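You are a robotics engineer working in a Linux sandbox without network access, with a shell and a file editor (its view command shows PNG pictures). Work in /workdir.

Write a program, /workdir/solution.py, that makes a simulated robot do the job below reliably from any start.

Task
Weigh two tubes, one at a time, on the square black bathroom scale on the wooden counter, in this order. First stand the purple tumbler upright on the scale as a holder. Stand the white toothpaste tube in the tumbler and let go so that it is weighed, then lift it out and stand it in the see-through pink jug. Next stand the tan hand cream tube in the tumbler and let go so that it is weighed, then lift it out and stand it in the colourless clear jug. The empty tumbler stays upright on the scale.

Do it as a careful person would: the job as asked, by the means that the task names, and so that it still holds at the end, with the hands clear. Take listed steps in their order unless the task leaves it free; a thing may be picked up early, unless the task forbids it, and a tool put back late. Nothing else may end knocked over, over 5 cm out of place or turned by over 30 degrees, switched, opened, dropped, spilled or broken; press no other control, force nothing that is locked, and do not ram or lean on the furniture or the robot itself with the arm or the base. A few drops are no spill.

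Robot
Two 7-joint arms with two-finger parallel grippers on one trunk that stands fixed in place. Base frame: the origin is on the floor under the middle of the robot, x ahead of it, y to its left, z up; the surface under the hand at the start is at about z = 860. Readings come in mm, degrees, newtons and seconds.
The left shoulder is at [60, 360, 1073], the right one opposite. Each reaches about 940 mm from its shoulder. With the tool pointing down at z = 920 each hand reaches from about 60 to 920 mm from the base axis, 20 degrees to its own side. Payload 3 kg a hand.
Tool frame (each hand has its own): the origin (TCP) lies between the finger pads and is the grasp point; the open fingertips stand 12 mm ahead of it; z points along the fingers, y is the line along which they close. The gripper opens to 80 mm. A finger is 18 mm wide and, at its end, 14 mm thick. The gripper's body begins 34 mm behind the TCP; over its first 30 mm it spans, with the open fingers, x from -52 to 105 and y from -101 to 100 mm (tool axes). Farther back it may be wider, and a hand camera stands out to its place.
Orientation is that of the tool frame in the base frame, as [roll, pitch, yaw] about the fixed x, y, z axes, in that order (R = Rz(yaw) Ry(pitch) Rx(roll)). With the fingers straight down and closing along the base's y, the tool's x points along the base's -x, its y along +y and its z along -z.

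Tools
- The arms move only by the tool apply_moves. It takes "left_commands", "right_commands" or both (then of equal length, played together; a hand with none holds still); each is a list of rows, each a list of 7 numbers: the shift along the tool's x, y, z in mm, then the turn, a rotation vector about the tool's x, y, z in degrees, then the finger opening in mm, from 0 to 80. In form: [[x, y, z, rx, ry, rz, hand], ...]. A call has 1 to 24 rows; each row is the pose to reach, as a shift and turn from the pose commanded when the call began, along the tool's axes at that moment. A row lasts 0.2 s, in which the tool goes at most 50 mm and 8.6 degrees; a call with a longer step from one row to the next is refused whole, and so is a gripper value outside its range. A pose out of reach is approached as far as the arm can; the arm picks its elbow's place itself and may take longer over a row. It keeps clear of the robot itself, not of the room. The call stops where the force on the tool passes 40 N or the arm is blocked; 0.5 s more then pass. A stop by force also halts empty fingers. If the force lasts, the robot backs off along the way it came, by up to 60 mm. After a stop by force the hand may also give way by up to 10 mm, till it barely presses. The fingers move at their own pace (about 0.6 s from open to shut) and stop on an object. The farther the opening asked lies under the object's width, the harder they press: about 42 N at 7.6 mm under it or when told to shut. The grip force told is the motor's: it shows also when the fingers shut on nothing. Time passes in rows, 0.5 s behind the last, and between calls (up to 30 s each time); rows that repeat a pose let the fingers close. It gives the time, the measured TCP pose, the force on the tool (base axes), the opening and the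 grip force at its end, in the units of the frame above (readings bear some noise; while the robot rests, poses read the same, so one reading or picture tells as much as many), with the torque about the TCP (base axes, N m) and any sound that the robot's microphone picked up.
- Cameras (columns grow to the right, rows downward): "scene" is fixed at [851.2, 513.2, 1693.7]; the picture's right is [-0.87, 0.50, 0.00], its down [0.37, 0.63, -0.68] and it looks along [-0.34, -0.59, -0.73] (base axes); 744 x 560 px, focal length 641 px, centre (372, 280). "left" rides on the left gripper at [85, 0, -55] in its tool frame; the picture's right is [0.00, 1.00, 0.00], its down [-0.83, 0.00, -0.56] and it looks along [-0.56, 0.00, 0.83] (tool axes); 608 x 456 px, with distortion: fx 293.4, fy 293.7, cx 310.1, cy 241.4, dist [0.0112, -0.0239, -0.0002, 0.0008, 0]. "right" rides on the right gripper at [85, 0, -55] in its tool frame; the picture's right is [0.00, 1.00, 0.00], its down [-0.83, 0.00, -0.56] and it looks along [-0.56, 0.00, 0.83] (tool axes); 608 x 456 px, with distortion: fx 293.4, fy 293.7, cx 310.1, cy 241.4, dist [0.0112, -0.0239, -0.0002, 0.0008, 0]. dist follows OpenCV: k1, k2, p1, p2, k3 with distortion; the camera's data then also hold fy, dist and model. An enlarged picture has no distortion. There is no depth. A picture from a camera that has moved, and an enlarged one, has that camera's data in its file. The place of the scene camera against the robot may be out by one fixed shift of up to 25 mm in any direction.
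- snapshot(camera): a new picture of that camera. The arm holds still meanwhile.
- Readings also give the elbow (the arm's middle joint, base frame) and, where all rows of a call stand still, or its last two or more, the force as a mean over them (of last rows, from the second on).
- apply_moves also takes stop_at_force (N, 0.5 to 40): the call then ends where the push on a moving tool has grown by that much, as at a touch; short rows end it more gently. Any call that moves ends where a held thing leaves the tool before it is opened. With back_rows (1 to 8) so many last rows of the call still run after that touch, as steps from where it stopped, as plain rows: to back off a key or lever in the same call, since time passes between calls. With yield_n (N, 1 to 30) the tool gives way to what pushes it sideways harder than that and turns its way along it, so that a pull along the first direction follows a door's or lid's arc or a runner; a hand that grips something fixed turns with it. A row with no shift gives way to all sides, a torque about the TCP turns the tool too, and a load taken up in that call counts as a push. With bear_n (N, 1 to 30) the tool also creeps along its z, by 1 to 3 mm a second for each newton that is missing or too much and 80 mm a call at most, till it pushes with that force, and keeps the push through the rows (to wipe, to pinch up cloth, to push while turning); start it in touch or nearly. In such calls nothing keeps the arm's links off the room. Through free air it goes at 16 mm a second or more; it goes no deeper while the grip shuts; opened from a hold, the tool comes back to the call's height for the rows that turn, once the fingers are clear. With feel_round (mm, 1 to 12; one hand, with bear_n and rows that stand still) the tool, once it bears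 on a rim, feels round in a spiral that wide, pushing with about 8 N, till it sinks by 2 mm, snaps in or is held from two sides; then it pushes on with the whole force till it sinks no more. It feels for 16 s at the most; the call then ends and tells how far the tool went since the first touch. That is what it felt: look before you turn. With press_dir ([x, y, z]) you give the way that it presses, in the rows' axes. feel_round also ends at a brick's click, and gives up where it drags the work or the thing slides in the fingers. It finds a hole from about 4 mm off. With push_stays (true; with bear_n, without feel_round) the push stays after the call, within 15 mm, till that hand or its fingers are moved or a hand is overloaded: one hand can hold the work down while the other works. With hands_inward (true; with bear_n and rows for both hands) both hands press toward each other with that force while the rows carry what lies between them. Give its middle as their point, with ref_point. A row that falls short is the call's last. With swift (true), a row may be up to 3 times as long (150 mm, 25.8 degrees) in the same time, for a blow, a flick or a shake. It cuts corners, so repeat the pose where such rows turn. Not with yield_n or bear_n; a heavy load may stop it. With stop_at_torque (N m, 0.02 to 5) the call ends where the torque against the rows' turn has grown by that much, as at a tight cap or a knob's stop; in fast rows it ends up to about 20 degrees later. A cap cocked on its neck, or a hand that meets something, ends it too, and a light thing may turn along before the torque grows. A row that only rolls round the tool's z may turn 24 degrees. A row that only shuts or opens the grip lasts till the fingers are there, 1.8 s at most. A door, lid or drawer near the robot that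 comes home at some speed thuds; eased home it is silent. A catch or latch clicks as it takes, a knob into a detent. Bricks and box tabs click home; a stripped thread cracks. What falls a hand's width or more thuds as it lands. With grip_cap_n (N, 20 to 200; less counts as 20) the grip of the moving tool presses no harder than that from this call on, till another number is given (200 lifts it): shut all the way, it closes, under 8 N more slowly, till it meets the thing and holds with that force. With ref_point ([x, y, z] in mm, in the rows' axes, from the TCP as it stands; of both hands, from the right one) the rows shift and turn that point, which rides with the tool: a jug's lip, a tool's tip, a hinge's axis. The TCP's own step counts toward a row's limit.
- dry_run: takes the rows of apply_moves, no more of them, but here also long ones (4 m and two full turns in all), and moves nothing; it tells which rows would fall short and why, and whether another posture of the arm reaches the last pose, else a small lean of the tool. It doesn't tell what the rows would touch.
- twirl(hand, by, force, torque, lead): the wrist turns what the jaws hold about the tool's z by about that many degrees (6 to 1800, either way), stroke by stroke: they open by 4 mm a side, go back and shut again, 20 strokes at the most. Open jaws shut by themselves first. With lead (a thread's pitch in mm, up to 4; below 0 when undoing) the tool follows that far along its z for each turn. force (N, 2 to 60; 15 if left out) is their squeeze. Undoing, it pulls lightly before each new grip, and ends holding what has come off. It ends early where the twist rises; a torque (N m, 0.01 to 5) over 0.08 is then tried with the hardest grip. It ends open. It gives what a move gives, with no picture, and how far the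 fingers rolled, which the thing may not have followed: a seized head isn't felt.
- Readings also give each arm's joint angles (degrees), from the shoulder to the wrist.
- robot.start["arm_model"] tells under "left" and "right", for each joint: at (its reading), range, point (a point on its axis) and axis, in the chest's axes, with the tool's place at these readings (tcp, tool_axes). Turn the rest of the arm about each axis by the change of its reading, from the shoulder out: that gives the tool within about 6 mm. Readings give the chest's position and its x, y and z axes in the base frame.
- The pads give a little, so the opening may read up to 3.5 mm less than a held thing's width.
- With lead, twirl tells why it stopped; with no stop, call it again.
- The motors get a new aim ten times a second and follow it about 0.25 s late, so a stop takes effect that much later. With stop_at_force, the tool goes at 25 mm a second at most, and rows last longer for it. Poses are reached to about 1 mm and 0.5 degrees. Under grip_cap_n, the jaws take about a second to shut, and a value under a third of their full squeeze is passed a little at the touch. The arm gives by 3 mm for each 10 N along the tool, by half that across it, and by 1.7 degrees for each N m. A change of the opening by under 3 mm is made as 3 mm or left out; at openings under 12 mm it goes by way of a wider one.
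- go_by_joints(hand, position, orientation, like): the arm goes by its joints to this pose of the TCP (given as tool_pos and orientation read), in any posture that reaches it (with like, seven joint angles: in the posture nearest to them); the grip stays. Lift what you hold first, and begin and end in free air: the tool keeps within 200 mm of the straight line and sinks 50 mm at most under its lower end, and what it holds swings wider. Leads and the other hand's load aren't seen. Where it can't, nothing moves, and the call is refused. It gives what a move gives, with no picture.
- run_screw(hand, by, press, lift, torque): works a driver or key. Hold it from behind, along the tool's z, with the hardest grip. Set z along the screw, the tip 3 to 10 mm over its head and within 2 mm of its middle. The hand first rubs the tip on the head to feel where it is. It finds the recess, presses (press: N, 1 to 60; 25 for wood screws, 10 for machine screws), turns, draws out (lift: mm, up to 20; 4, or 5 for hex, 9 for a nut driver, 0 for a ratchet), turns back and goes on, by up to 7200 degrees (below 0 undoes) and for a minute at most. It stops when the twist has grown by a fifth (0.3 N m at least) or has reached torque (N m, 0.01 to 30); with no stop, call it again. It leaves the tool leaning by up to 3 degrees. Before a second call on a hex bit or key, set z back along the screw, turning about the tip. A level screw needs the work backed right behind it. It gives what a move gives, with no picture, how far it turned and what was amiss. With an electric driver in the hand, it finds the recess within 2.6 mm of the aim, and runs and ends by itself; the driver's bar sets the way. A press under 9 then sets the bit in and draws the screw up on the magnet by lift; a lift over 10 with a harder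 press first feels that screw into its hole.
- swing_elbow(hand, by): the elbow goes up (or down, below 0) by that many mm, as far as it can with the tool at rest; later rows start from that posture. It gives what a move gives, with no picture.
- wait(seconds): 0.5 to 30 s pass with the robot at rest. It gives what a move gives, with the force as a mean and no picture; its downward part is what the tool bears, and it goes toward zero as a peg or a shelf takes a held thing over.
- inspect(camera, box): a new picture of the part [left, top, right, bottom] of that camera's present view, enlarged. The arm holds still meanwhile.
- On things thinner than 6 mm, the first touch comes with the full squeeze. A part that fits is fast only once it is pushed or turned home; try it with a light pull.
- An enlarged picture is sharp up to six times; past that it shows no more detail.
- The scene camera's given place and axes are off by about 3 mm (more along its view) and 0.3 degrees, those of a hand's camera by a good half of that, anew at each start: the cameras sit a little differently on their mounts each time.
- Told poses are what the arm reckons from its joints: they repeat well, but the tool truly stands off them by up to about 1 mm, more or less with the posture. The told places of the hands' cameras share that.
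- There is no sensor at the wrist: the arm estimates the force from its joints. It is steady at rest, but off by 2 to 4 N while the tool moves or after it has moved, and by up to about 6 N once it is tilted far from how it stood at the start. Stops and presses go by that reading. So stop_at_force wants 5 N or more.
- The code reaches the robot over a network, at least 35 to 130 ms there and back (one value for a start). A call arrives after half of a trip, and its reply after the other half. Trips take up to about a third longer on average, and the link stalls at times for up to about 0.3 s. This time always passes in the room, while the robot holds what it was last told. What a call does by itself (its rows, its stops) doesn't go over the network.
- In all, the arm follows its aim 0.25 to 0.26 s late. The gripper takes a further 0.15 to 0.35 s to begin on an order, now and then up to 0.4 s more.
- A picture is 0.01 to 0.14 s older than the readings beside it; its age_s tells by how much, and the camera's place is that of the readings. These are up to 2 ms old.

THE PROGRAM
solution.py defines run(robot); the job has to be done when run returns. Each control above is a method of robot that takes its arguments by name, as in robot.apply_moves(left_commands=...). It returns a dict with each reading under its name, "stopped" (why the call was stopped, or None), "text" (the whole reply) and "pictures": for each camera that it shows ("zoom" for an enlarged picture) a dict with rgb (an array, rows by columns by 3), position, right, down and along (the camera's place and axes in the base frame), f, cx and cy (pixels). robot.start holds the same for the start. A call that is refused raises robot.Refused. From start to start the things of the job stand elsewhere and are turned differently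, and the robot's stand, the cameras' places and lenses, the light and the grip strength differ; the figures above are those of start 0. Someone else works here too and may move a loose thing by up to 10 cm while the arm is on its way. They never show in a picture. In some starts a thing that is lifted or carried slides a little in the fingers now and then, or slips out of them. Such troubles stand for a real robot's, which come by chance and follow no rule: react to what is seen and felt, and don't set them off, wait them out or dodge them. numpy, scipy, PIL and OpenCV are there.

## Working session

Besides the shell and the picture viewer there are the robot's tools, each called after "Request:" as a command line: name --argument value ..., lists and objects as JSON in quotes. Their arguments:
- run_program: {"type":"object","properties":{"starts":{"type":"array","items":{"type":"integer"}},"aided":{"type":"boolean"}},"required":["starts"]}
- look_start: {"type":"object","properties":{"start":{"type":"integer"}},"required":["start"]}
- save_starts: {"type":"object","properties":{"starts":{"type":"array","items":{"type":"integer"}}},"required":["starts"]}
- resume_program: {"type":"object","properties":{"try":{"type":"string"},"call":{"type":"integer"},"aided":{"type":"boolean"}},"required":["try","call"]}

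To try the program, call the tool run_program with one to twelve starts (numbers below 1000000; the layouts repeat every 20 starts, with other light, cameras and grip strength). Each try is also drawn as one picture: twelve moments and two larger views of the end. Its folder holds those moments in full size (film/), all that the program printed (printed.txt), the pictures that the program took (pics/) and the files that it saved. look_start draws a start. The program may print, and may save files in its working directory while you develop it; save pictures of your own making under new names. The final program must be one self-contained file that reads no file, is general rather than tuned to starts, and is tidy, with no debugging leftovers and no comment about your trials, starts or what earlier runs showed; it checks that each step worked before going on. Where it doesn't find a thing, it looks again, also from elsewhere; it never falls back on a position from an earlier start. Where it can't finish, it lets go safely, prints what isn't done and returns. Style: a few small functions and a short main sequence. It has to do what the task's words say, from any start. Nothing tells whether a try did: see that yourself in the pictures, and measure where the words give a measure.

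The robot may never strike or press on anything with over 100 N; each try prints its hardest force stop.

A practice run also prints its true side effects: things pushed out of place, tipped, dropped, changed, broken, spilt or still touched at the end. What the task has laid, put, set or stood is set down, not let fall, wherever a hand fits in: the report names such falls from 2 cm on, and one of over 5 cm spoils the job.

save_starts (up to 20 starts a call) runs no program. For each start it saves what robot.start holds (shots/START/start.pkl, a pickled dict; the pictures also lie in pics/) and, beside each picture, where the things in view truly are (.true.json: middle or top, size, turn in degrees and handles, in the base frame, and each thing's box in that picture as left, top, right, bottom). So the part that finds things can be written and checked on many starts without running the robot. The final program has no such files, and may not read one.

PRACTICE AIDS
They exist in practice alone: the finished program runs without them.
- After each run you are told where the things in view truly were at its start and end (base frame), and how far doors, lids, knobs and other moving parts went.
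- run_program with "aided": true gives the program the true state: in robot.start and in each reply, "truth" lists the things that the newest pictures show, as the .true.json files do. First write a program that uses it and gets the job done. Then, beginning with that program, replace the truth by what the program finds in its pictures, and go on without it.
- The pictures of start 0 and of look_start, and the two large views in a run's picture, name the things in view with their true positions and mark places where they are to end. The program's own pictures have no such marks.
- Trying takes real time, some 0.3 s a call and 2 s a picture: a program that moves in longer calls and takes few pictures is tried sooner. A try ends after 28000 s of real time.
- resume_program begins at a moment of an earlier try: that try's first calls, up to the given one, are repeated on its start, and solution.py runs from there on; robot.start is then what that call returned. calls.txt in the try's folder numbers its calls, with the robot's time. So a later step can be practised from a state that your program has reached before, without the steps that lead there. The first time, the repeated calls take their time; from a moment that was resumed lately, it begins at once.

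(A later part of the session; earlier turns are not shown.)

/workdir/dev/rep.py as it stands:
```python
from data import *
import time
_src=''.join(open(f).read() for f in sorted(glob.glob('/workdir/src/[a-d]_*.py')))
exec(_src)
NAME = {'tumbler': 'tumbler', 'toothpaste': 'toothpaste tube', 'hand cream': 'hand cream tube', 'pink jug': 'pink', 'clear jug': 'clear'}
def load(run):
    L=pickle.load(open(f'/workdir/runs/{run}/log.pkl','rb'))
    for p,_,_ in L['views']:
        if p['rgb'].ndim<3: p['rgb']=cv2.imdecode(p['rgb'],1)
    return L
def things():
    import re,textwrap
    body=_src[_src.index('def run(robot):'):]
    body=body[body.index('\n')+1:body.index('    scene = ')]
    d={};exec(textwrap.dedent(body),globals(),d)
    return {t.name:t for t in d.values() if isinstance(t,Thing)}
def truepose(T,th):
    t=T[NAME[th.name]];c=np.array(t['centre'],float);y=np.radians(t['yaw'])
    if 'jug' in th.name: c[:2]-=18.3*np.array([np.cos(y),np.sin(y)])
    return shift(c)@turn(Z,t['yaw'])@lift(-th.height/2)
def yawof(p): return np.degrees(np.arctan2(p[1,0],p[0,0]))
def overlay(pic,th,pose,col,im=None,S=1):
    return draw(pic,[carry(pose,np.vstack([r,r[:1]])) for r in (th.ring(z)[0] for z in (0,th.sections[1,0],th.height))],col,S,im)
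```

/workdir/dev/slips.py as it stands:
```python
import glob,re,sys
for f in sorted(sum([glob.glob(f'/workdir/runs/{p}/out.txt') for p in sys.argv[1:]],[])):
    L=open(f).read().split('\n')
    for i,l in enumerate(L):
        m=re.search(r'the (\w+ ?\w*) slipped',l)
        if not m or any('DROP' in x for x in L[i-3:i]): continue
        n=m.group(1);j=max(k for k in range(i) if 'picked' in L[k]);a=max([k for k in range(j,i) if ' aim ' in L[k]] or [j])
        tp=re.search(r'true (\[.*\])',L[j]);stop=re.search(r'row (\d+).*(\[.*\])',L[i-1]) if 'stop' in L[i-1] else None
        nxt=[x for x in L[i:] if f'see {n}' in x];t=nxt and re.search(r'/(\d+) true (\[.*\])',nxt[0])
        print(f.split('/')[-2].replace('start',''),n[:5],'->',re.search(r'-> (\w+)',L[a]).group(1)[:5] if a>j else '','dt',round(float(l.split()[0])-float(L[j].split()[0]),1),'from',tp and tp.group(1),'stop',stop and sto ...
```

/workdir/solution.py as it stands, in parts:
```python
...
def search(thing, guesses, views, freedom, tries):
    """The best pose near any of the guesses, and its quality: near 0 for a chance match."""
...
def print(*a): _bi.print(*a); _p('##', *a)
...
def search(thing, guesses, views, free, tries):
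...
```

Request:
run_program --starts '[232,233,234,235,236,237,238,239]' --aided true

```text
start 232: the program ran to its end; ended at 324 s after 184 calls; force stops 0; side effects: none; picture: runs/020_start232/film.png
truly, at the start (base frame, mm): tumbler middle [489.0, 27.0, 912.0], turned 155.0 degrees; bathroom scale pan top [572.0, -300.0, 884.0], turned 90.0 degrees; toothpaste tube middle [520.0, 154.0, 935.0], turned -95.0 degrees; water mug middle [661.0, -3.0, 917.0], turned -77.0 degrees; hand cream tube middle [495.0, 277.0, 922.0], turned 100.0 degrees; water mug middle [673.0, 219.0, 917.0], turned -87.0 degrees; dehumidifier switch middle [892.0, -265.0, 1128.0], turned to -0.0 degrees (shut 0.0, open 24.0); shoe dryer timer middle [850.0, 10.0, 958.0], turned to 0.0 degrees (shut 0.0, open 180.0); bathroom scale middle [590.0, -300.0, 872.0], turned 90.0 degrees; label printer print button middle [600.0, 438.0, 901.0], slid to -0.0 (shut 0.0, open 2.0); label printer switch middle [600.0, 485.0, 903.0], turned to 0.0 degrees (shut 0.0, open 24.0); polishing pad middle [795.0, -250.0, 875.0]; label printer tape lid middle [676.0, 460.0, 905.0], turned to -0.0 degrees (shut 0.0, open 100.0); dehumidifier middle [970.0, -200.0, 1012.0], turned -90.0 degrees; label printer middle [640.0, 460.0, 880.0], turned -90.0 degrees
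truly, at the end (base frame, mm): tumbler middle [546.0, -247.0, 936.0], turned 157.0 degrees; bathroom scale pan top [572.0, -300.0, 884.0], turned 90.0 degrees; toothpaste tube middle [657.0, 17.0, 939.0], turned -104.0 degrees; water mug middle [661.0, -3.0, 917.0], turned -77.0 degrees; hand cream tube middle [674.0, 236.0, 926.0], turned 122.0 degrees; water mug middle [673.0, 219.0, 917.0], turned -87.0 degrees; label printer switch middle [600.0, 485.0, 903.0], turned to 0.0 degrees (shut 0.0, open 24.0); label printer print button middle [600.0, 438.0, 901.0], slid to -0.0 (shut 0.0, open 2.0); label printer middle [640.0, 460.0, 880.0], turned -90.0 degrees; label printer tape lid middle [676.0, 460.0, 905.0], turned to -0.0 degrees (shut 0.0, open 100.0); carbon monoxide alarm test button middle [610.0, 672.0, 891.0], slid to -0.0 (shut 0.0, open 2.0); bathroom scale middle [590.0, -300.0, 872.0], turned 90.0 degrees; carbon monoxide alarm middle [639.0, 680.0, 875.0], turned -90.0 degrees
truly, parts that move: dehumidifier switch turns from 0 (shut) to 24 (open) degrees: -0 at the start, -0 to -0 on the way, -0 at the end; shoe dryer timer turns from 0 (shut) to 180 (open) degrees: 0 at the start, 0 to 0 on the way, 0 at the end; label printer print button slides from 0 (shut) to 2 (open) mm: -0 at the start, -0 to -0 on the way, -0 at the end; label printer switch turns from 0 (shut) to 24 (open) degrees: 0 at the start, 0 to 0 on the way, 0 at the end; label printer tape lid turns from 0 (shut) to 100 (open) degrees: -0 at the start, -0 to -0 on the way, -0 at the end; carbon monoxide alarm test button slides from 0 (shut) to 2 (open) mm: -0 at the start, -0 to -0 on the way, -0 at the end; labels drawer slides from 0 (shut) to 465 (open) mm: 0 at the start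, 0 to 0 on the way, 0 at the end; carbon monoxide alarm battery lid turns from 0 (shut) to 120 (open) degrees: -0 at the start, -0 to -0 on the way, -0 at the end
Looking again: the hand cream slipped from the fingers.
Done.

start 233: the program ran to its end; ended at 257 s after 149 calls; force stops 0; side effects: none; picture: runs/020_start233/film.png
truly, at the start (base frame, mm): tumbler middle [604.0, -19.0, 912.0], turned -83.0 degrees; bathroom scale pan top [672.0, -250.0, 884.0], turned 90.0 degrees; toothpaste tube middle [571.0, 123.0, 935.0], turned 5.0 degrees; water mug middle [800.0, 28.0, 917.0], turned 90.0 degrees; hand cream tube middle [655.0, 286.0, 922.0], turned 135.0 degrees; water mug middle [778.0, 255.0, 917.0], turned 70.0 degrees; bathroom scale middle [690.0, -250.0, 872.0], turned 90.0 degrees; dehumidifier switch middle [992.0, -215.0, 1128.0], turned to -0.0 degrees (shut 0.0, open 24.0); label printer print button middle [700.0, 488.0, 901.0], slid to -0.0 (shut 0.0, open 2.0); polishing pad middle [895.0, -200.0, 875.0]; label printer switch middle [700.0, 535.0, 903.0], turned to 0.0 degrees (shut 0.0, open 24.0); shoe dryer timer middle [950.0, 60.0, 958.0], turned to 0.0 degrees (shut 0.0, open 180.0)
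truly, at the end (base frame, mm): tumbler middle [630.0, -186.0, 936.0], turned -83.0 degrees; bathroom scale pan top [672.0, -250.0, 884.0], turned 90.0 degrees; toothpaste tube middle [793.0, 16.0, 939.0], turned -26.0 degrees; water mug middle [800.0, 28.0, 917.0], turned 90.0 degrees; hand cream tube middle [770.0, 245.0, 926.0], turned 129.0 degrees; water mug middle [778.0, 255.0, 917.0], turned 70.0 degrees; label printer switch middle [700.0, 535.0, 903.0], turned to 0.0 degrees (shut 0.0, open 24.0); label printer print button middle [700.0, 488.0, 901.0], slid to -0.0 (shut 0.0, open 2.0)
truly, parts that move: dehumidifier switch turns from 0 (shut) to 24 (open) degrees: -0 at the start, -0 to -0 on the way, -0 at the end; label printer print button slides from 0 (shut) to 2 (open) mm: -0 at the start, -0 to -0 on the way, -0 at the end; label printer switch turns from 0 (shut) to 24 (open) degrees: 0 at the start, 0 to 0 on the way, 0 at the end; shoe dryer timer turns from 0 (shut) to 180 (open) degrees: 0 at the start, 0 to 0 on the way, 0 at the end; labels drawer slides from 0 (shut) to 465 (open) mm: 0 at the start, 0 to 0 on the way, 0 at the end; label printer tape lid turns from 0 (shut) to 100 (open) degrees: -0 at the start, -0 to -0 on the way, -0 at the end
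Done.

start 234: the program ran to its end; ended at 273 s after 154 calls; force stops 0; side effects: none; picture: runs/020_start234/film.png
truly, at the start (base frame, mm): tumbler middle [539.0, -6.0, 912.0], turned 107.0 degrees; bathroom scale pan top [622.0, -250.0, 884.0], turned 90.0 degrees; toothpaste tube middle [534.0, 78.0, 935.0], turned -45.0 degrees; water mug middle [716.0, 51.0, 917.0], turned -80.0 degrees; hand cream tube middle [559.0, 173.0, 922.0], turned -128.0 degrees; water mug middle [695.0, 223.0, 917.0], turned -170.0 degrees; dehumidifier switch middle [942.0, -215.0, 1128.0], turned to -0.0 degrees (shut 0.0, open 24.0); bathroom scale middle [640.0, -250.0, 872.0], turned 90.0 degrees; polishing pad middle [845.0, -200.0, 875.0]; open beeswax tin middle [830.0, -330.0, 871.0], turned -90.0 degrees
truly, at the end (base frame, mm): tumbler middle [608.0, -214.0, 936.0], turned 106.0 degrees; bathroom scale pan top [622.0, -250.0, 884.0], turned 90.0 degrees; toothpaste tube middle [713.0, 67.0, 939.0], turned -49.0 degrees; water mug middle [716.0, 51.0, 917.0], turned -80.0 degrees; hand cream tube middle [714.0, 227.0, 926.0], turned -50.0 degrees; water mug middle [695.0, 223.0, 917.0], turned -170.0 degrees; label printer switch middle [649.0, 535.0, 903.0], turned to 0.0 degrees (shut 0.0, open 24.0); label printer print button middle [650.0, 488.0, 901.0], slid to -0.0 (shut 0.0, open 2.0); label printer middle [690.0, 510.0, 880.0], turned -90.0 degrees; label printer tape lid middle [726.0, 510.0, 905.0], turned to -0.0 degrees (shut 0.0, open 100.0)
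truly, parts that move: dehumidifier switch turns from 0 (shut) to 24 (open) degrees: -0 at the start, -0 to -0 on the way, -0 at the end; label printer switch turns from 0 (shut) to 24 (open) degrees: 0 at the start, 0 to 0 on the way, 0 at the end; label printer print button slides from 0 (shut) to 2 (open) mm: -0 at the start, -0 to -0 on the way, -0 at the end; label printer tape lid turns from 0 (shut) to 100 (open) degrees: -0 at the start, -0 to -0 on the way, -0 at the end; shoe dryer timer turns from 0 (shut) to 180 (open) degrees: 0 at the start, 0 to 0 on the way, 0 at the end; labels drawer slides from 0 (shut) to 465 (open) mm: 0 at the start, 0 to 0 on the way, 0 at the end
Done.

start 235: the program ran to its end; ended at 281 s after 151 calls; force stops 0; side effects: none; picture: runs/020_start235/film.png
truly, at the start (base frame, mm): tumbler middle [479.0, -86.0, 912.0], turned -147.0 degrees; bathroom scale pan top [572.0, -300.0, 884.0], turned 90.0 degrees; toothpaste tube middle [509.0, 6.0, 935.0], turned -145.0 degrees; water mug middle [644.0, -39.0, 917.0], turned -180.0 degrees; hand cream tube middle [527.0, 142.0, 922.0], turned -37.0 degrees; water mug middle [667.0, 229.0, 917.0], turned 96.0 degrees; dehumidifier switch middle [892.0, -265.0, 1128.0], turned to -0.0 degrees (shut 0.0, open 24.0); bathroom scale middle [590.0, -300.0, 872.0], turned 90.0 degrees
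truly, at the end (base frame, mm): tumbler middle [555.0, -256.0, 936.0], turned -148.0 degrees; bathroom scale pan top [572.0, -300.0, 884.0], turned 90.0 degrees; toothpaste tube middle [664.0, -43.0, 939.0], turned 130.0 degrees; water mug middle [644.0, -39.0, 917.0], turned -180.0 degrees; hand cream tube middle [670.0, 213.0, 926.0], turned -50.0 degrees; water mug middle [667.0, 229.0, 917.0], turned 96.0 degrees; label printer switch middle [599.0, 485.0, 903.0], turned to 0.0 degrees (shut 0.0, open 24.0); label printer print button middle [600.0, 438.0, 901.0], slid to -0.0 (shut 0.0, open 2.0); label printer middle [640.0, 460.0, 880.0], turned -90.0 degrees; label printer tape lid middle [676.0, 460.0, 905.0], turned to -0.0 degrees (shut 0.0, open 100.0); bathroom scale middle [590.0, -300.0, 872.0], turned 90.0 degrees; carbon monoxide alarm middle [639.0, 680.0, 875.0], turned -90.0 degrees
truly, parts that move: dehumidifier switch turns from 0 (shut) to 24 (open) degrees: -0 at the start, -0 to -0 on the way, -0 at the end; label printer switch turns from 0 (shut) to 24 (open) degrees: 0 at the start, 0 to 0 on the way, 0 at the end; label printer print button slides from 0 (shut) to 2 (open) mm: -0 at the start, -0 to -0 on the way, -0 at the end; label printer tape lid turns from 0 (shut) to 100 (open) degrees: -0 at the start, -0 to -0 on the way, -0 at the end; carbon monoxide alarm test button slides from 0 (shut) to 2 (open) mm: -0 at the start, -0 to -0 on the way, -0 at the end; shoe dryer timer turns from 0 (shut) to 180 (open) degrees: 0 at the start, 0 to 0 on the way, 0 at the end
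Done.

start 236: the program ran to its end; ended at 323 s after 173 calls; force stops 0; side effects: none; picture: runs/020_start236/film.png
truly, at the start (base frame, mm): tumbler middle [591.0, 24.0, 912.0], turned 176.0 degrees; bathroom scale pan top [672.0, -300.0, 884.0], turned 90.0 degrees; toothpaste tube middle [570.0, 102.0, 935.0], turned -142.0 degrees; water mug middle [756.0, -27.0, 917.0], turned -81.0 degrees; hand cream tube middle [619.0, 220.0, 922.0], turned 179.0 degrees; water mug middle [776.0, 180.0, 917.0], turned 79.0 degrees; bathroom scale middle [690.0, -300.0, 872.0], turned 90.0 degrees
truly, at the end (base frame, mm): tumbler middle [606.0, -214.0, 936.0], turned 175.0 degrees; bathroom scale pan top [672.0, -300.0, 884.0], turned 90.0 degrees; toothpaste tube middle [754.0, -10.0, 939.0], turned 135.0 degrees; water mug middle [756.0, -27.0, 917.0], turned -81.0 degrees; hand cream tube middle [774.0, 164.0, 926.0], turned 138.0 degrees; water mug middle [776.0, 180.0, 917.0], turned 79.0 degrees; label printer switch middle [699.0, 485.0, 903.0], turned to 0.0 degrees (shut 0.0, open 24.0); label printer print button middle [700.0, 438.0, 901.0], slid to -0.0 (shut 0.0, open 2.0)
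truly, parts that move: label printer switch turns from 0 (shut) to 24 (open) degrees: 0 at the start, 0 to 0 on the way, 0 at the end; label printer print button slides from 0 (shut) to 2 (open) mm: -0 at the start, -0 to -0 on the way, -0 at the end; shoe dryer timer turns from 0 (shut) to 180 (open) degrees: 0 at the start, 0 to 0 on the way, 0 at the end; labels drawer slides from 0 (shut) to 465 (open) mm: 0 at the start, 0 to 0 on the way, 0 at the end; dehumidifier switch turns from 0 (shut) to 24 (open) degrees: -0 at the start, -0 to -0 on the way, -0 at the end; label printer tape lid turns from 0 (shut) to 100 (open) degrees: -0 at the start, -0 to -0 on the way, -0 at the end
Looking again: the toothpaste slipped from the fingers.
Done.

start 237: the program ran to its end; ended at 326 s after 176 calls; force stops 0; side effects: none; picture: runs/020_start237/film.png
truly, at the start (base frame, mm): tumbler middle [533.0, -78.0, 912.0], turned -106.0 degrees; bathroom scale pan top [622.0, -300.0, 884.0], turned 90.0 degrees; toothpaste tube middle [556.0, 7.0, 935.0], turned -123.0 degrees; water mug middle [718.0, -26.0, 917.0], turned -78.0 degrees; hand cream tube middle [567.0, 229.0, 922.0], turned 172.0 degrees; water mug middle [689.0, 214.0, 917.0], turned -175.0 degrees; dehumidifier switch middle [942.0, -265.0, 1128.0], turned to -0.0 degrees (shut 0.0, open 24.0); bathroom scale middle [640.0, -300.0, 872.0], turned 90.0 degrees; label printer print button middle [650.0, 438.0, 901.0], slid to -0.0 (shut 0.0, open 2.0); polishing pad middle [845.0, -250.0, 875.0]; label printer switch middle [650.0, 485.0, 903.0], turned to 0.0 degrees (shut 0.0, open 24.0); label printer tape lid middle [726.0, 460.0, 905.0], turned to -0.0 degrees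 (shut 0.0, open 100.0); open beeswax tin middle [830.0, -380.0, 871.0], turned -90.0 degrees; label printer middle [690.0, 460.0, 880.0], turned -90.0 degrees; dehumidifier middle [1020.0, -200.0, 1012.0], turned -90.0 degrees
truly, at the end (base frame, mm): tumbler middle [585.0, -234.0, 936.0], turned -105.0 degrees; bathroom scale pan top [622.0, -300.0, 884.0], turned 90.0 degrees; toothpaste tube middle [707.0, -10.0, 939.0], turned -6.0 degrees; water mug middle [718.0, -26.0, 917.0], turned -78.0 degrees; hand cream tube middle [708.0, 217.0, 926.0], turned 130.0 degrees; water mug middle [689.0, 214.0, 917.0], turned -175.0 degrees; label printer switch middle [650.0, 485.0, 903.0], turned to 0.0 degrees (shut 0.0, open 24.0); label printer print button middle [650.0, 438.0, 901.0], slid to -0.0 (shut 0.0, open 2.0); label printer middle [690.0, 460.0, 880.0], turned -90.0 degrees; label printer tape lid middle [726.0, 460.0, 905.0], turned to -0.0 degrees (shut 0.0, open 100.0); carbon monoxide alarm test button middle [660.0, 672.0, 891.0], slid to -0.0 (shut 0.0, open 2.0)
truly, parts that move: dehumidifier switch turns from 0 (shut) to 24 (open) degrees: -0 at the start, -0 to -0 on the way, -0 at the end; label printer print button slides from 0 (shut) to 2 (open) mm: -0 at the start, -0 to -0 on the way, -0 at the end; label printer switch turns from 0 (shut) to 24 (open) degrees: 0 at the start, 0 to 0 on the way, 0 at the end; label printer tape lid turns from 0 (shut) to 100 (open) degrees: -0 at the start, -0 to -0 on the way, -0 at the end; carbon monoxide alarm test button slides from 0 (shut) to 2 (open) mm: -0 at the start, -0 to -0 on the way, -0 at the end; shoe dryer timer turns from 0 (shut) to 180 (open) degrees: 0 at the start, 0 to 0 on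 the way, 0 at the end; labels drawer slides from 0 (shut) to 465 (open) mm: 0 at the start, 0 to 0 on the way, 0 at the end
Looking again: the hand cream slipped from the fingers.
Done.

start 238: the program ran to its end; ended at 390 s after 210 calls; force stops 0; side effects: none; picture: runs/020_start238/film.png
truly, at the start (base frame, mm): tumbler middle [611.0, -95.0, 912.0], turned 58.0 degrees; bathroom scale pan top [672.0, -350.0, 884.0], turned 90.0 degrees; toothpaste tube middle [600.0, 14.0, 935.0], turned -140.0 degrees; water mug middle [758.0, -83.0, 917.0], turned 104.0 degrees; hand cream tube middle [613.0, 236.0, 922.0], turned 16.0 degrees; water mug middle [753.0, 151.0, 917.0], turned 130.0 degrees; label printer print button middle [700.0, 388.0, 901.0], slid to -0.0 (shut 0.0, open 2.0); label printer switch middle [700.0, 435.0, 903.0], turned to 0.0 degrees (shut 0.0, open 24.0); label printer tape lid middle [776.0, 410.0, 905.0], turned to -0.0 degrees (shut 0.0, open 100.0); label printer middle [740.0, 410.0, 880.0], turned -90.0 degrees
truly, at the end (base frame, mm): tumbler middle [613.0, -263.0, 936.0], turned 59.0 degrees; bathroom scale pan top [672.0, -350.0, 884.0], turned 90.0 degrees; toothpaste tube middle [759.0, -102.0, 939.0], turned -9.0 degrees; water mug middle [758.0, -83.0, 917.0], turned 104.0 degrees; hand cream tube middle [763.0, 141.0, 926.0], turned 134.0 degrees; water mug middle [753.0, 151.0, 917.0], turned 129.0 degrees; label printer switch middle [700.0, 435.0, 903.0], turned to 0.0 degrees (shut 0.0, open 24.0); label printer print button middle [700.0, 388.0, 901.0], slid to -0.0 (shut 0.0, open 2.0)
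truly, parts that move: label printer print button slides from 0 (shut) to 2 (open) mm: -0 at the start, -0 to -0 on the way, -0 at the end; label printer switch turns from 0 (shut) to 24 (open) degrees: 0 at the start, 0 to 0 on the way, 0 at the end; label printer tape lid turns from 0 (shut) to 100 (open) degrees: -0 at the start, -0 to -0 on the way, -0 at the end; shoe dryer timer turns from 0 (shut) to 180 (open) degrees: 0 at the start, 0 to 0 on the way, 0 at the end; labels drawer slides from 0 (shut) to 465 (open) mm: 0 at the start, 0 to 0 on the way, 0 at the end; dehumidifier switch turns from 0 (shut) to 24 (open) degrees: -0 at the start, -0 to -0 on the way, -0 at the end; carbon monoxide alarm test button slides from 0 (shut) to 2 (open) mm: -0 at the start, -0 to -0 on the way, -0 at the end; carbon monoxide alarm battery lid turns from 0 (shut) to 120 (open) degrees: -0 at the start, -0 to -0 on the way, -0 at the end
Looking again: the hand cream slipped from the fingers.
Done.

start 239: the program ran to its end; ended at 275 s after 152 calls; force stops 0; side effects: none; picture: runs/020_start239/film.png
truly, at the start (base frame, mm): tumbler middle [466.0, -3.0, 912.0], turned 98.0 degrees; bathroom scale pan top [572.0, -250.0, 884.0], turned 90.0 degrees; toothpaste tube middle [466.0, 76.0, 935.0], turned -106.0 degrees; water mug middle [700.0, 28.0, 917.0], turned 90.0 degrees; hand cream tube middle [519.0, 177.0, 922.0], turned -121.0 degrees; water mug middle [649.0, 220.0, 917.0], turned 51.0 degrees; dehumidifier switch middle [892.0, -215.0, 1128.0], turned to -0.0 degrees (shut 0.0, open 24.0); bathroom scale middle [590.0, -250.0, 872.0], turned 90.0 degrees; polishing pad middle [795.0, -200.0, 875.0]; dehumidifier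 middle [970.0, -150.0, 1012.0], turned -90.0 degrees; shoe dryer timer middle [850.0, 60.0, 958.0], turned to 0.0 degrees (shut 0.0, open 180.0); open beeswax tin middle [780.0, -330.0, 871.0], turned -90.0 degrees; label printer print button middle [600.0, 488.0, 901.0], slid to -0.0 (shut 0.0, open 2.0); dehumidifier tank middle [945.0, -150.0, 913.0], turned -90.0 degrees; label printer switch middle [600.0, 535.0, 903.0], turned to 0.0 degrees (shut 0.0, open 24.0); label printer tape lid middle [676.0, 510.0, 905.0], turned to -0.0 degrees (shut 0.0, open 100.0)
truly, at the end (base frame, mm): tumbler middle [580.0, -238.0, 936.0], turned 99.0 degrees; bathroom scale pan top [572.0, -250.0, 884.0], turned 90.0 degrees; toothpaste tube middle [699.0, 7.0, 939.0], turned 15.0 degrees; water mug middle [700.0, 28.0, 917.0], turned 90.0 degrees; hand cream tube middle [642.0, 207.0, 926.0], turned -47.0 degrees; water mug middle [649.0, 220.0, 917.0], turned 51.0 degrees; label printer switch middle [600.0, 535.0, 903.0], turned to 0.0 degrees (shut 0.0, open 24.0); label printer print button middle [600.0, 488.0, 901.0], slid to -0.0 (shut 0.0, open 2.0); label printer middle [640.0, 510.0, 880.0], turned -90.0 degrees; label printer tape lid middle [676.0, 510.0, 905.0], turned to -0.0 degrees (shut 0.0, open 100.0); face cloth middle [611.0, -682.0, 863.0], its own corners [[503.0, -545.0, 863.0], [474.0, -781.0, 863.0], [713.0, -814.0, 863.0], [742.0, -576.0, 863.0]], 100% lying open
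truly, parts that move: dehumidifier switch turns from 0 (shut) to 24 (open) degrees: -0 at the start, -0 to -0 on the way, -0 at the end; shoe dryer timer turns from 0 (shut) to 180 (open) degrees: 0 at the start, 0 to 0 on the way, 0 at the end; label printer print button slides from 0 (shut) to 2 (open) mm: -0 at the start, -0 to -0 on the way, -0 at the end; label printer switch turns from 0 (shut) to 24 (open) degrees: 0 at the start, 0 to 0 on the way, 0 at the end; label printer tape lid turns from 0 (shut) to 100 (open) degrees: -0 at the start, -0 to -0 on the way, -0 at the end; carbon monoxide alarm test button slides from 0 (shut) to 2 (open) mm: -0 at the start, -0 to -0 on the way, -0 at the end; kettle switch turns from 0 (shut) to 14 (open) degrees: 0 at the start, 0 to 0 on the way, 0 at the end
Done.
```

```bash
cd /workdir; wc -l solution.py src/*; python dev/slips.py '020*' | tr -s ' ' | cut -c1-140; echo; grep -h "lower" runs/0{18,20}_*/out.txt | awk '{print $3, $4}' | sort -k2 -n | sed -n '1,4p;$p'; grep -H "lower" runs/0{18,20}_*/out.txt | awk '$5>5 || $5<-5' | cut -c1-120; echo; grep -H "stop " runs/020_*/out.txt | grep -v "changed by as mu\|left the tool" | cut -c1-170; echo; grep -H "picked" runs/0{18,20}_*/out.txt | python -c "
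import sys,re
for l in sys.stdin:
    m=re.search(r'err (\S+) (\S+) (\S+)(?: yaw (\S+))? tilt (\S+)/(\d+)',l)
    if m and (max(abs(float(m[i])) for i in (1,2,3))>5 or int(m[6])>2 or abs(float(m[4] or 0))>10): print(l.strip()[5:130])
"; echo; grep -A22 "slipped" runs/020_start238/out.txt | cut -c1-130
```

```text
 1051 solution.py
  112 src/a_head.py
  218 src/b_see.py
  169 src/c_arm.py
  467 src/d_job.py
 2017 total
020_232 hand -> clear dt 1.4 from [ 559 -254 951] stop ('4', '[557.8, -254.8, 1084.7]') end ('1', '[ 546 -244 951]')
020_236 tooth -> tumbl dt 1.4 from [570 102 935] stop ('4', '[584.2, 75.6, 1025.6]') end ('0', '[570 107 935]')
020_237 hand -> tumbl dt 1.2 from [567 229 923] stop ('4', '[565.9, 228.6, 1046.1]') end ('0', '[565 235 922]')
020_238 hand -> tumbl dt 2.9 from [613 236 923] stop ('11', '[627.6, 78.7, 1009.4]') end ('97', '[612 3 873]')

True -7.9
True -2.4
True -1.9
True -1.8
True 12.6
runs/018_start225/out.txt:  69.2 lower True 5.8 gap 60.1 [884.0, 989.0]
runs/018_start229/out.txt: 145.5 lower True 10.1 gap 8.9 [863.0, 1017.0]
runs/018_start231/out.txt: 247.8 lower True 12.6 gap 3.6 [888.0, 1014.0]
runs/018_start231/out.txt: 281.1 lower True 6.3 gap 4.3 [864.0, 989.0]
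runs/020_start232/out.txt: 138.4 lower True 6.5 gap 6.0 [864.0, 1015.0]
runs/020_start233/out.txt:  68.8 lower True 5.7 gap 61.0 [884.0, 989.0]
runs/020_start233/out.txt: 144.7 lower True -7.9 gap 8.9 [864.0, 1015.0]
runs/020_start237/out.txt: 144.3 lower True 7.7 gap 6.7 [864.0, 1015.0]


018_start222/out.txt: 221.2 picked hand cream gap 7.8 err -2.6 5.1 -0.7 yaw 5 tilt 0.1/1 true [ 586 -235  951]
020_start238/out.txt: 236.9 picked hand cream gap 35.3 err 1.1 2.6 -1.2 yaw -5 tilt 96.2/95 true [610   2 874]

 169.1 ## Looking again: the hand cream slipped from the fingers.
 193.7    see tumbler n6496 v36+4  q0.49 err -0.7 1.9 0.0 tilt 0.0/0 true [ 610 -261  936] 2s
 193.7    see pink jug n6496 v36+4  q0.42 err -1.0 2.1 0.0 tilt 0.0/0 true [ 762 -100  917] 2s
 193.7    see clear jug n6496 v36+4  q0.41 err -0.5 1.2 -0.5 tilt 0.0/0 true [764 136 917] 2s
 193.7    see hand cream n37146 v36+4  q0.08 err 2.1 42.0 49.5 yaw -5 tilt 0.0/97 true [612   3 873] 8s
 193.7    see hand cream n36 v36+4 fix q-0.28 err -2.7 -262.1 77.5 yaw 21 tilt 0.0/97 true [612   3 873] 0s
 193.7    see hand cream n1728 v36+4 free q0.06 err 143.0 127.8 50.8 yaw -34 tilt 42.0/97 true [612   3 873] 2s
 193.7    see hand cream n146232 v36+4 free q0.40 err -0.5 1.2 -0.8 yaw -1 tilt 96.5/97 true [612   3 873] 33s
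 193.7    see toothpaste n36846 v36+4  q0.52 err 1.0 0.5 0.0 yaw 1 tilt 0.0/0 true [ 759 -102  939] 8s
 193.7 plan hand cream -> counter, upright ('right', array([614.,  16., 876.]), array([ 62., -22.,   0.]))
 229.6    see hand cream n81 v40+2  q0.36 err 1.1 2.9 -0.8 yaw -1 tilt 96.5/97 true [612   3 873] 0s
 231.6    see hand cream n81 v42+2  q0.26 err 1.5 0.8 -0.8 yaw -2 tilt 96.5/97 true [612   3 873] 1s
 236.9 picked hand cream gap 35.3 err 1.1 2.6 -1.2 yaw -5 tilt 96.2/95 true [610   2 874]
 236.9 aim hand cream -> counter, upright [617.  31. 910.] [159.  74.   0.] gap 35.3
 246.6    see hand cream n1 v44+2 free q0.47 err 1.8 0.0 -1.0 yaw 3 tilt 1.4/4 true [618  31 954] 0s
 246.6    see hand cream n390 v44+2 free q0.46 err 2.0 -0.4 -2.0 yaw 5 tilt 1.7/4 true [618  31 954] 1s
 246.6 aim hand cream -> counter, upright [617.  30. 909.] [155.  74.  -4.] gap 35.1
 253.4    stop stopped in row 13 (right hand): the force on the tool changed by as mu [617.0, 30.7, 908.4]
 253.4 lower True -0.3 gap 35.1 [859.0, 987.0]
 257.7    see hand cream n486 v46+2  q0.40 err -1.5 2.2 0.5 yaw -0 tilt 0.0/0 true [618  27 922] 0s
 257.7 plan hand cream -> tumbler ('right', array([617.,  29., 979.]), array([47., -8.,  0.]))
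 269.6    see hand cream n486 v48+2  q0.41 err -1.6 0.4 0.5 yaw 8 tilt 0.0/0 true [618  27 922] 0s
 271.4    see hand cream n486 v50+2  q0.40 err -1.3 0.2 0.5 yaw 1 tilt 0.0/0 true [618  27 922] 1s
```

```bash
cd /workdir/dev; timeout 500 python ev.py '020_*' '018_*' 2>&1 | tail -14
```

```text
clear holder  n 25 q min 0.30 med 0.44 foot 2.4/4.4 top 2.7/4.5 z 0.5/0.5 yaw 0.0/0.0 tilt 0.0/0.0 worst start232:45 start239:35
hand  bench   n 55 q min 0.24 med 0.39 foot 2.1/5.0 top 2.1/5.0 z 0.5/0.5 yaw 2.3/38.5 tilt 0.0/0.0 worst start220:31 start228:47
hand  held    n 50 q min 0.43 med 0.58 foot 2.2/6.0 top 2.5/8.6 z 1.1/4.7 yaw 1.7/6.7 tilt 1.0/3.3 worst start227:34 start222:26
hand  jug     n 19 q min 0.42 med 0.45 foot 2.0/7.8 top 2.0/7.8 z 0.5/0.5 yaw 3.2/7.0 tilt 0.0/0.0 worst start230:36 start222:38
hand  tumb    n 59 q min 0.26 med 1.00 foot 2.5/7.3 top 2.5/7.3 z 0.5/0.5 yaw 1.8/11.3 tilt 0.0/0.0 worst start227:28 start222:28
pink  holder  n 27 q min 0.30 med 0.41 foot 2.7/6.4 top 2.7/9.3 z 0.0/0.0 yaw 0.0/0.0 tilt 0.0/0.0 worst start232:20 start232:20
tooth bench   n 44 q min 0.25 med 0.46 foot 2.0/5.0 top 2.0/5.0 z 0.0/0.0 yaw 2.7/18.2 tilt 0.0/0.0 worst start231:10 start228:11
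tooth held    n 50 q min 0.43 med 0.57 foot 2.1/9.4 top 3.3/14.7 z 1.9/9.4 yaw 2.0/10.5 tilt 1.0/5.5 worst start220:28 start233:21
tooth jug     n 20 q min 0.21 med 0.40 foot 3.6/10.3 top 3.6/10.3 z 0.0/0.0 yaw 4.8/10.2 tilt 0.0/0.0 worst start220:30 start226:23
tooth tumb    n 64 q min 0.14 med 0.74 foot 2.5/4.9 top 2.5/4.9 z 0.0/0.0 yaw 1.7/6.9 tilt 0.0/0.0 worst start228:17 start237:13
tumbl free    n184 q min 0.33 med 0.51 foot 2.1/6.7 top 2.1/6.7 z 0.0/0.0 yaw 0.0/0.0 tilt 0.0/0.0 worst start238:6 start231:25
tumbl held    n 21 q min 0.51 med 0.58 foot 3.5/7.1 top 2.7/6.0 z 1.1/5.3 yaw 0.0/0.0 tilt 0.5/1.7 worst start221:13 start220:14
tumbl holder  n 47 q min 0.42 med 0.52 foot 2.5/7.5 top 3.5/8.5 z 0.0/0.0 yaw 0.0/0.0 tilt 0.0/0.0 worst start223:12 start220:56
```

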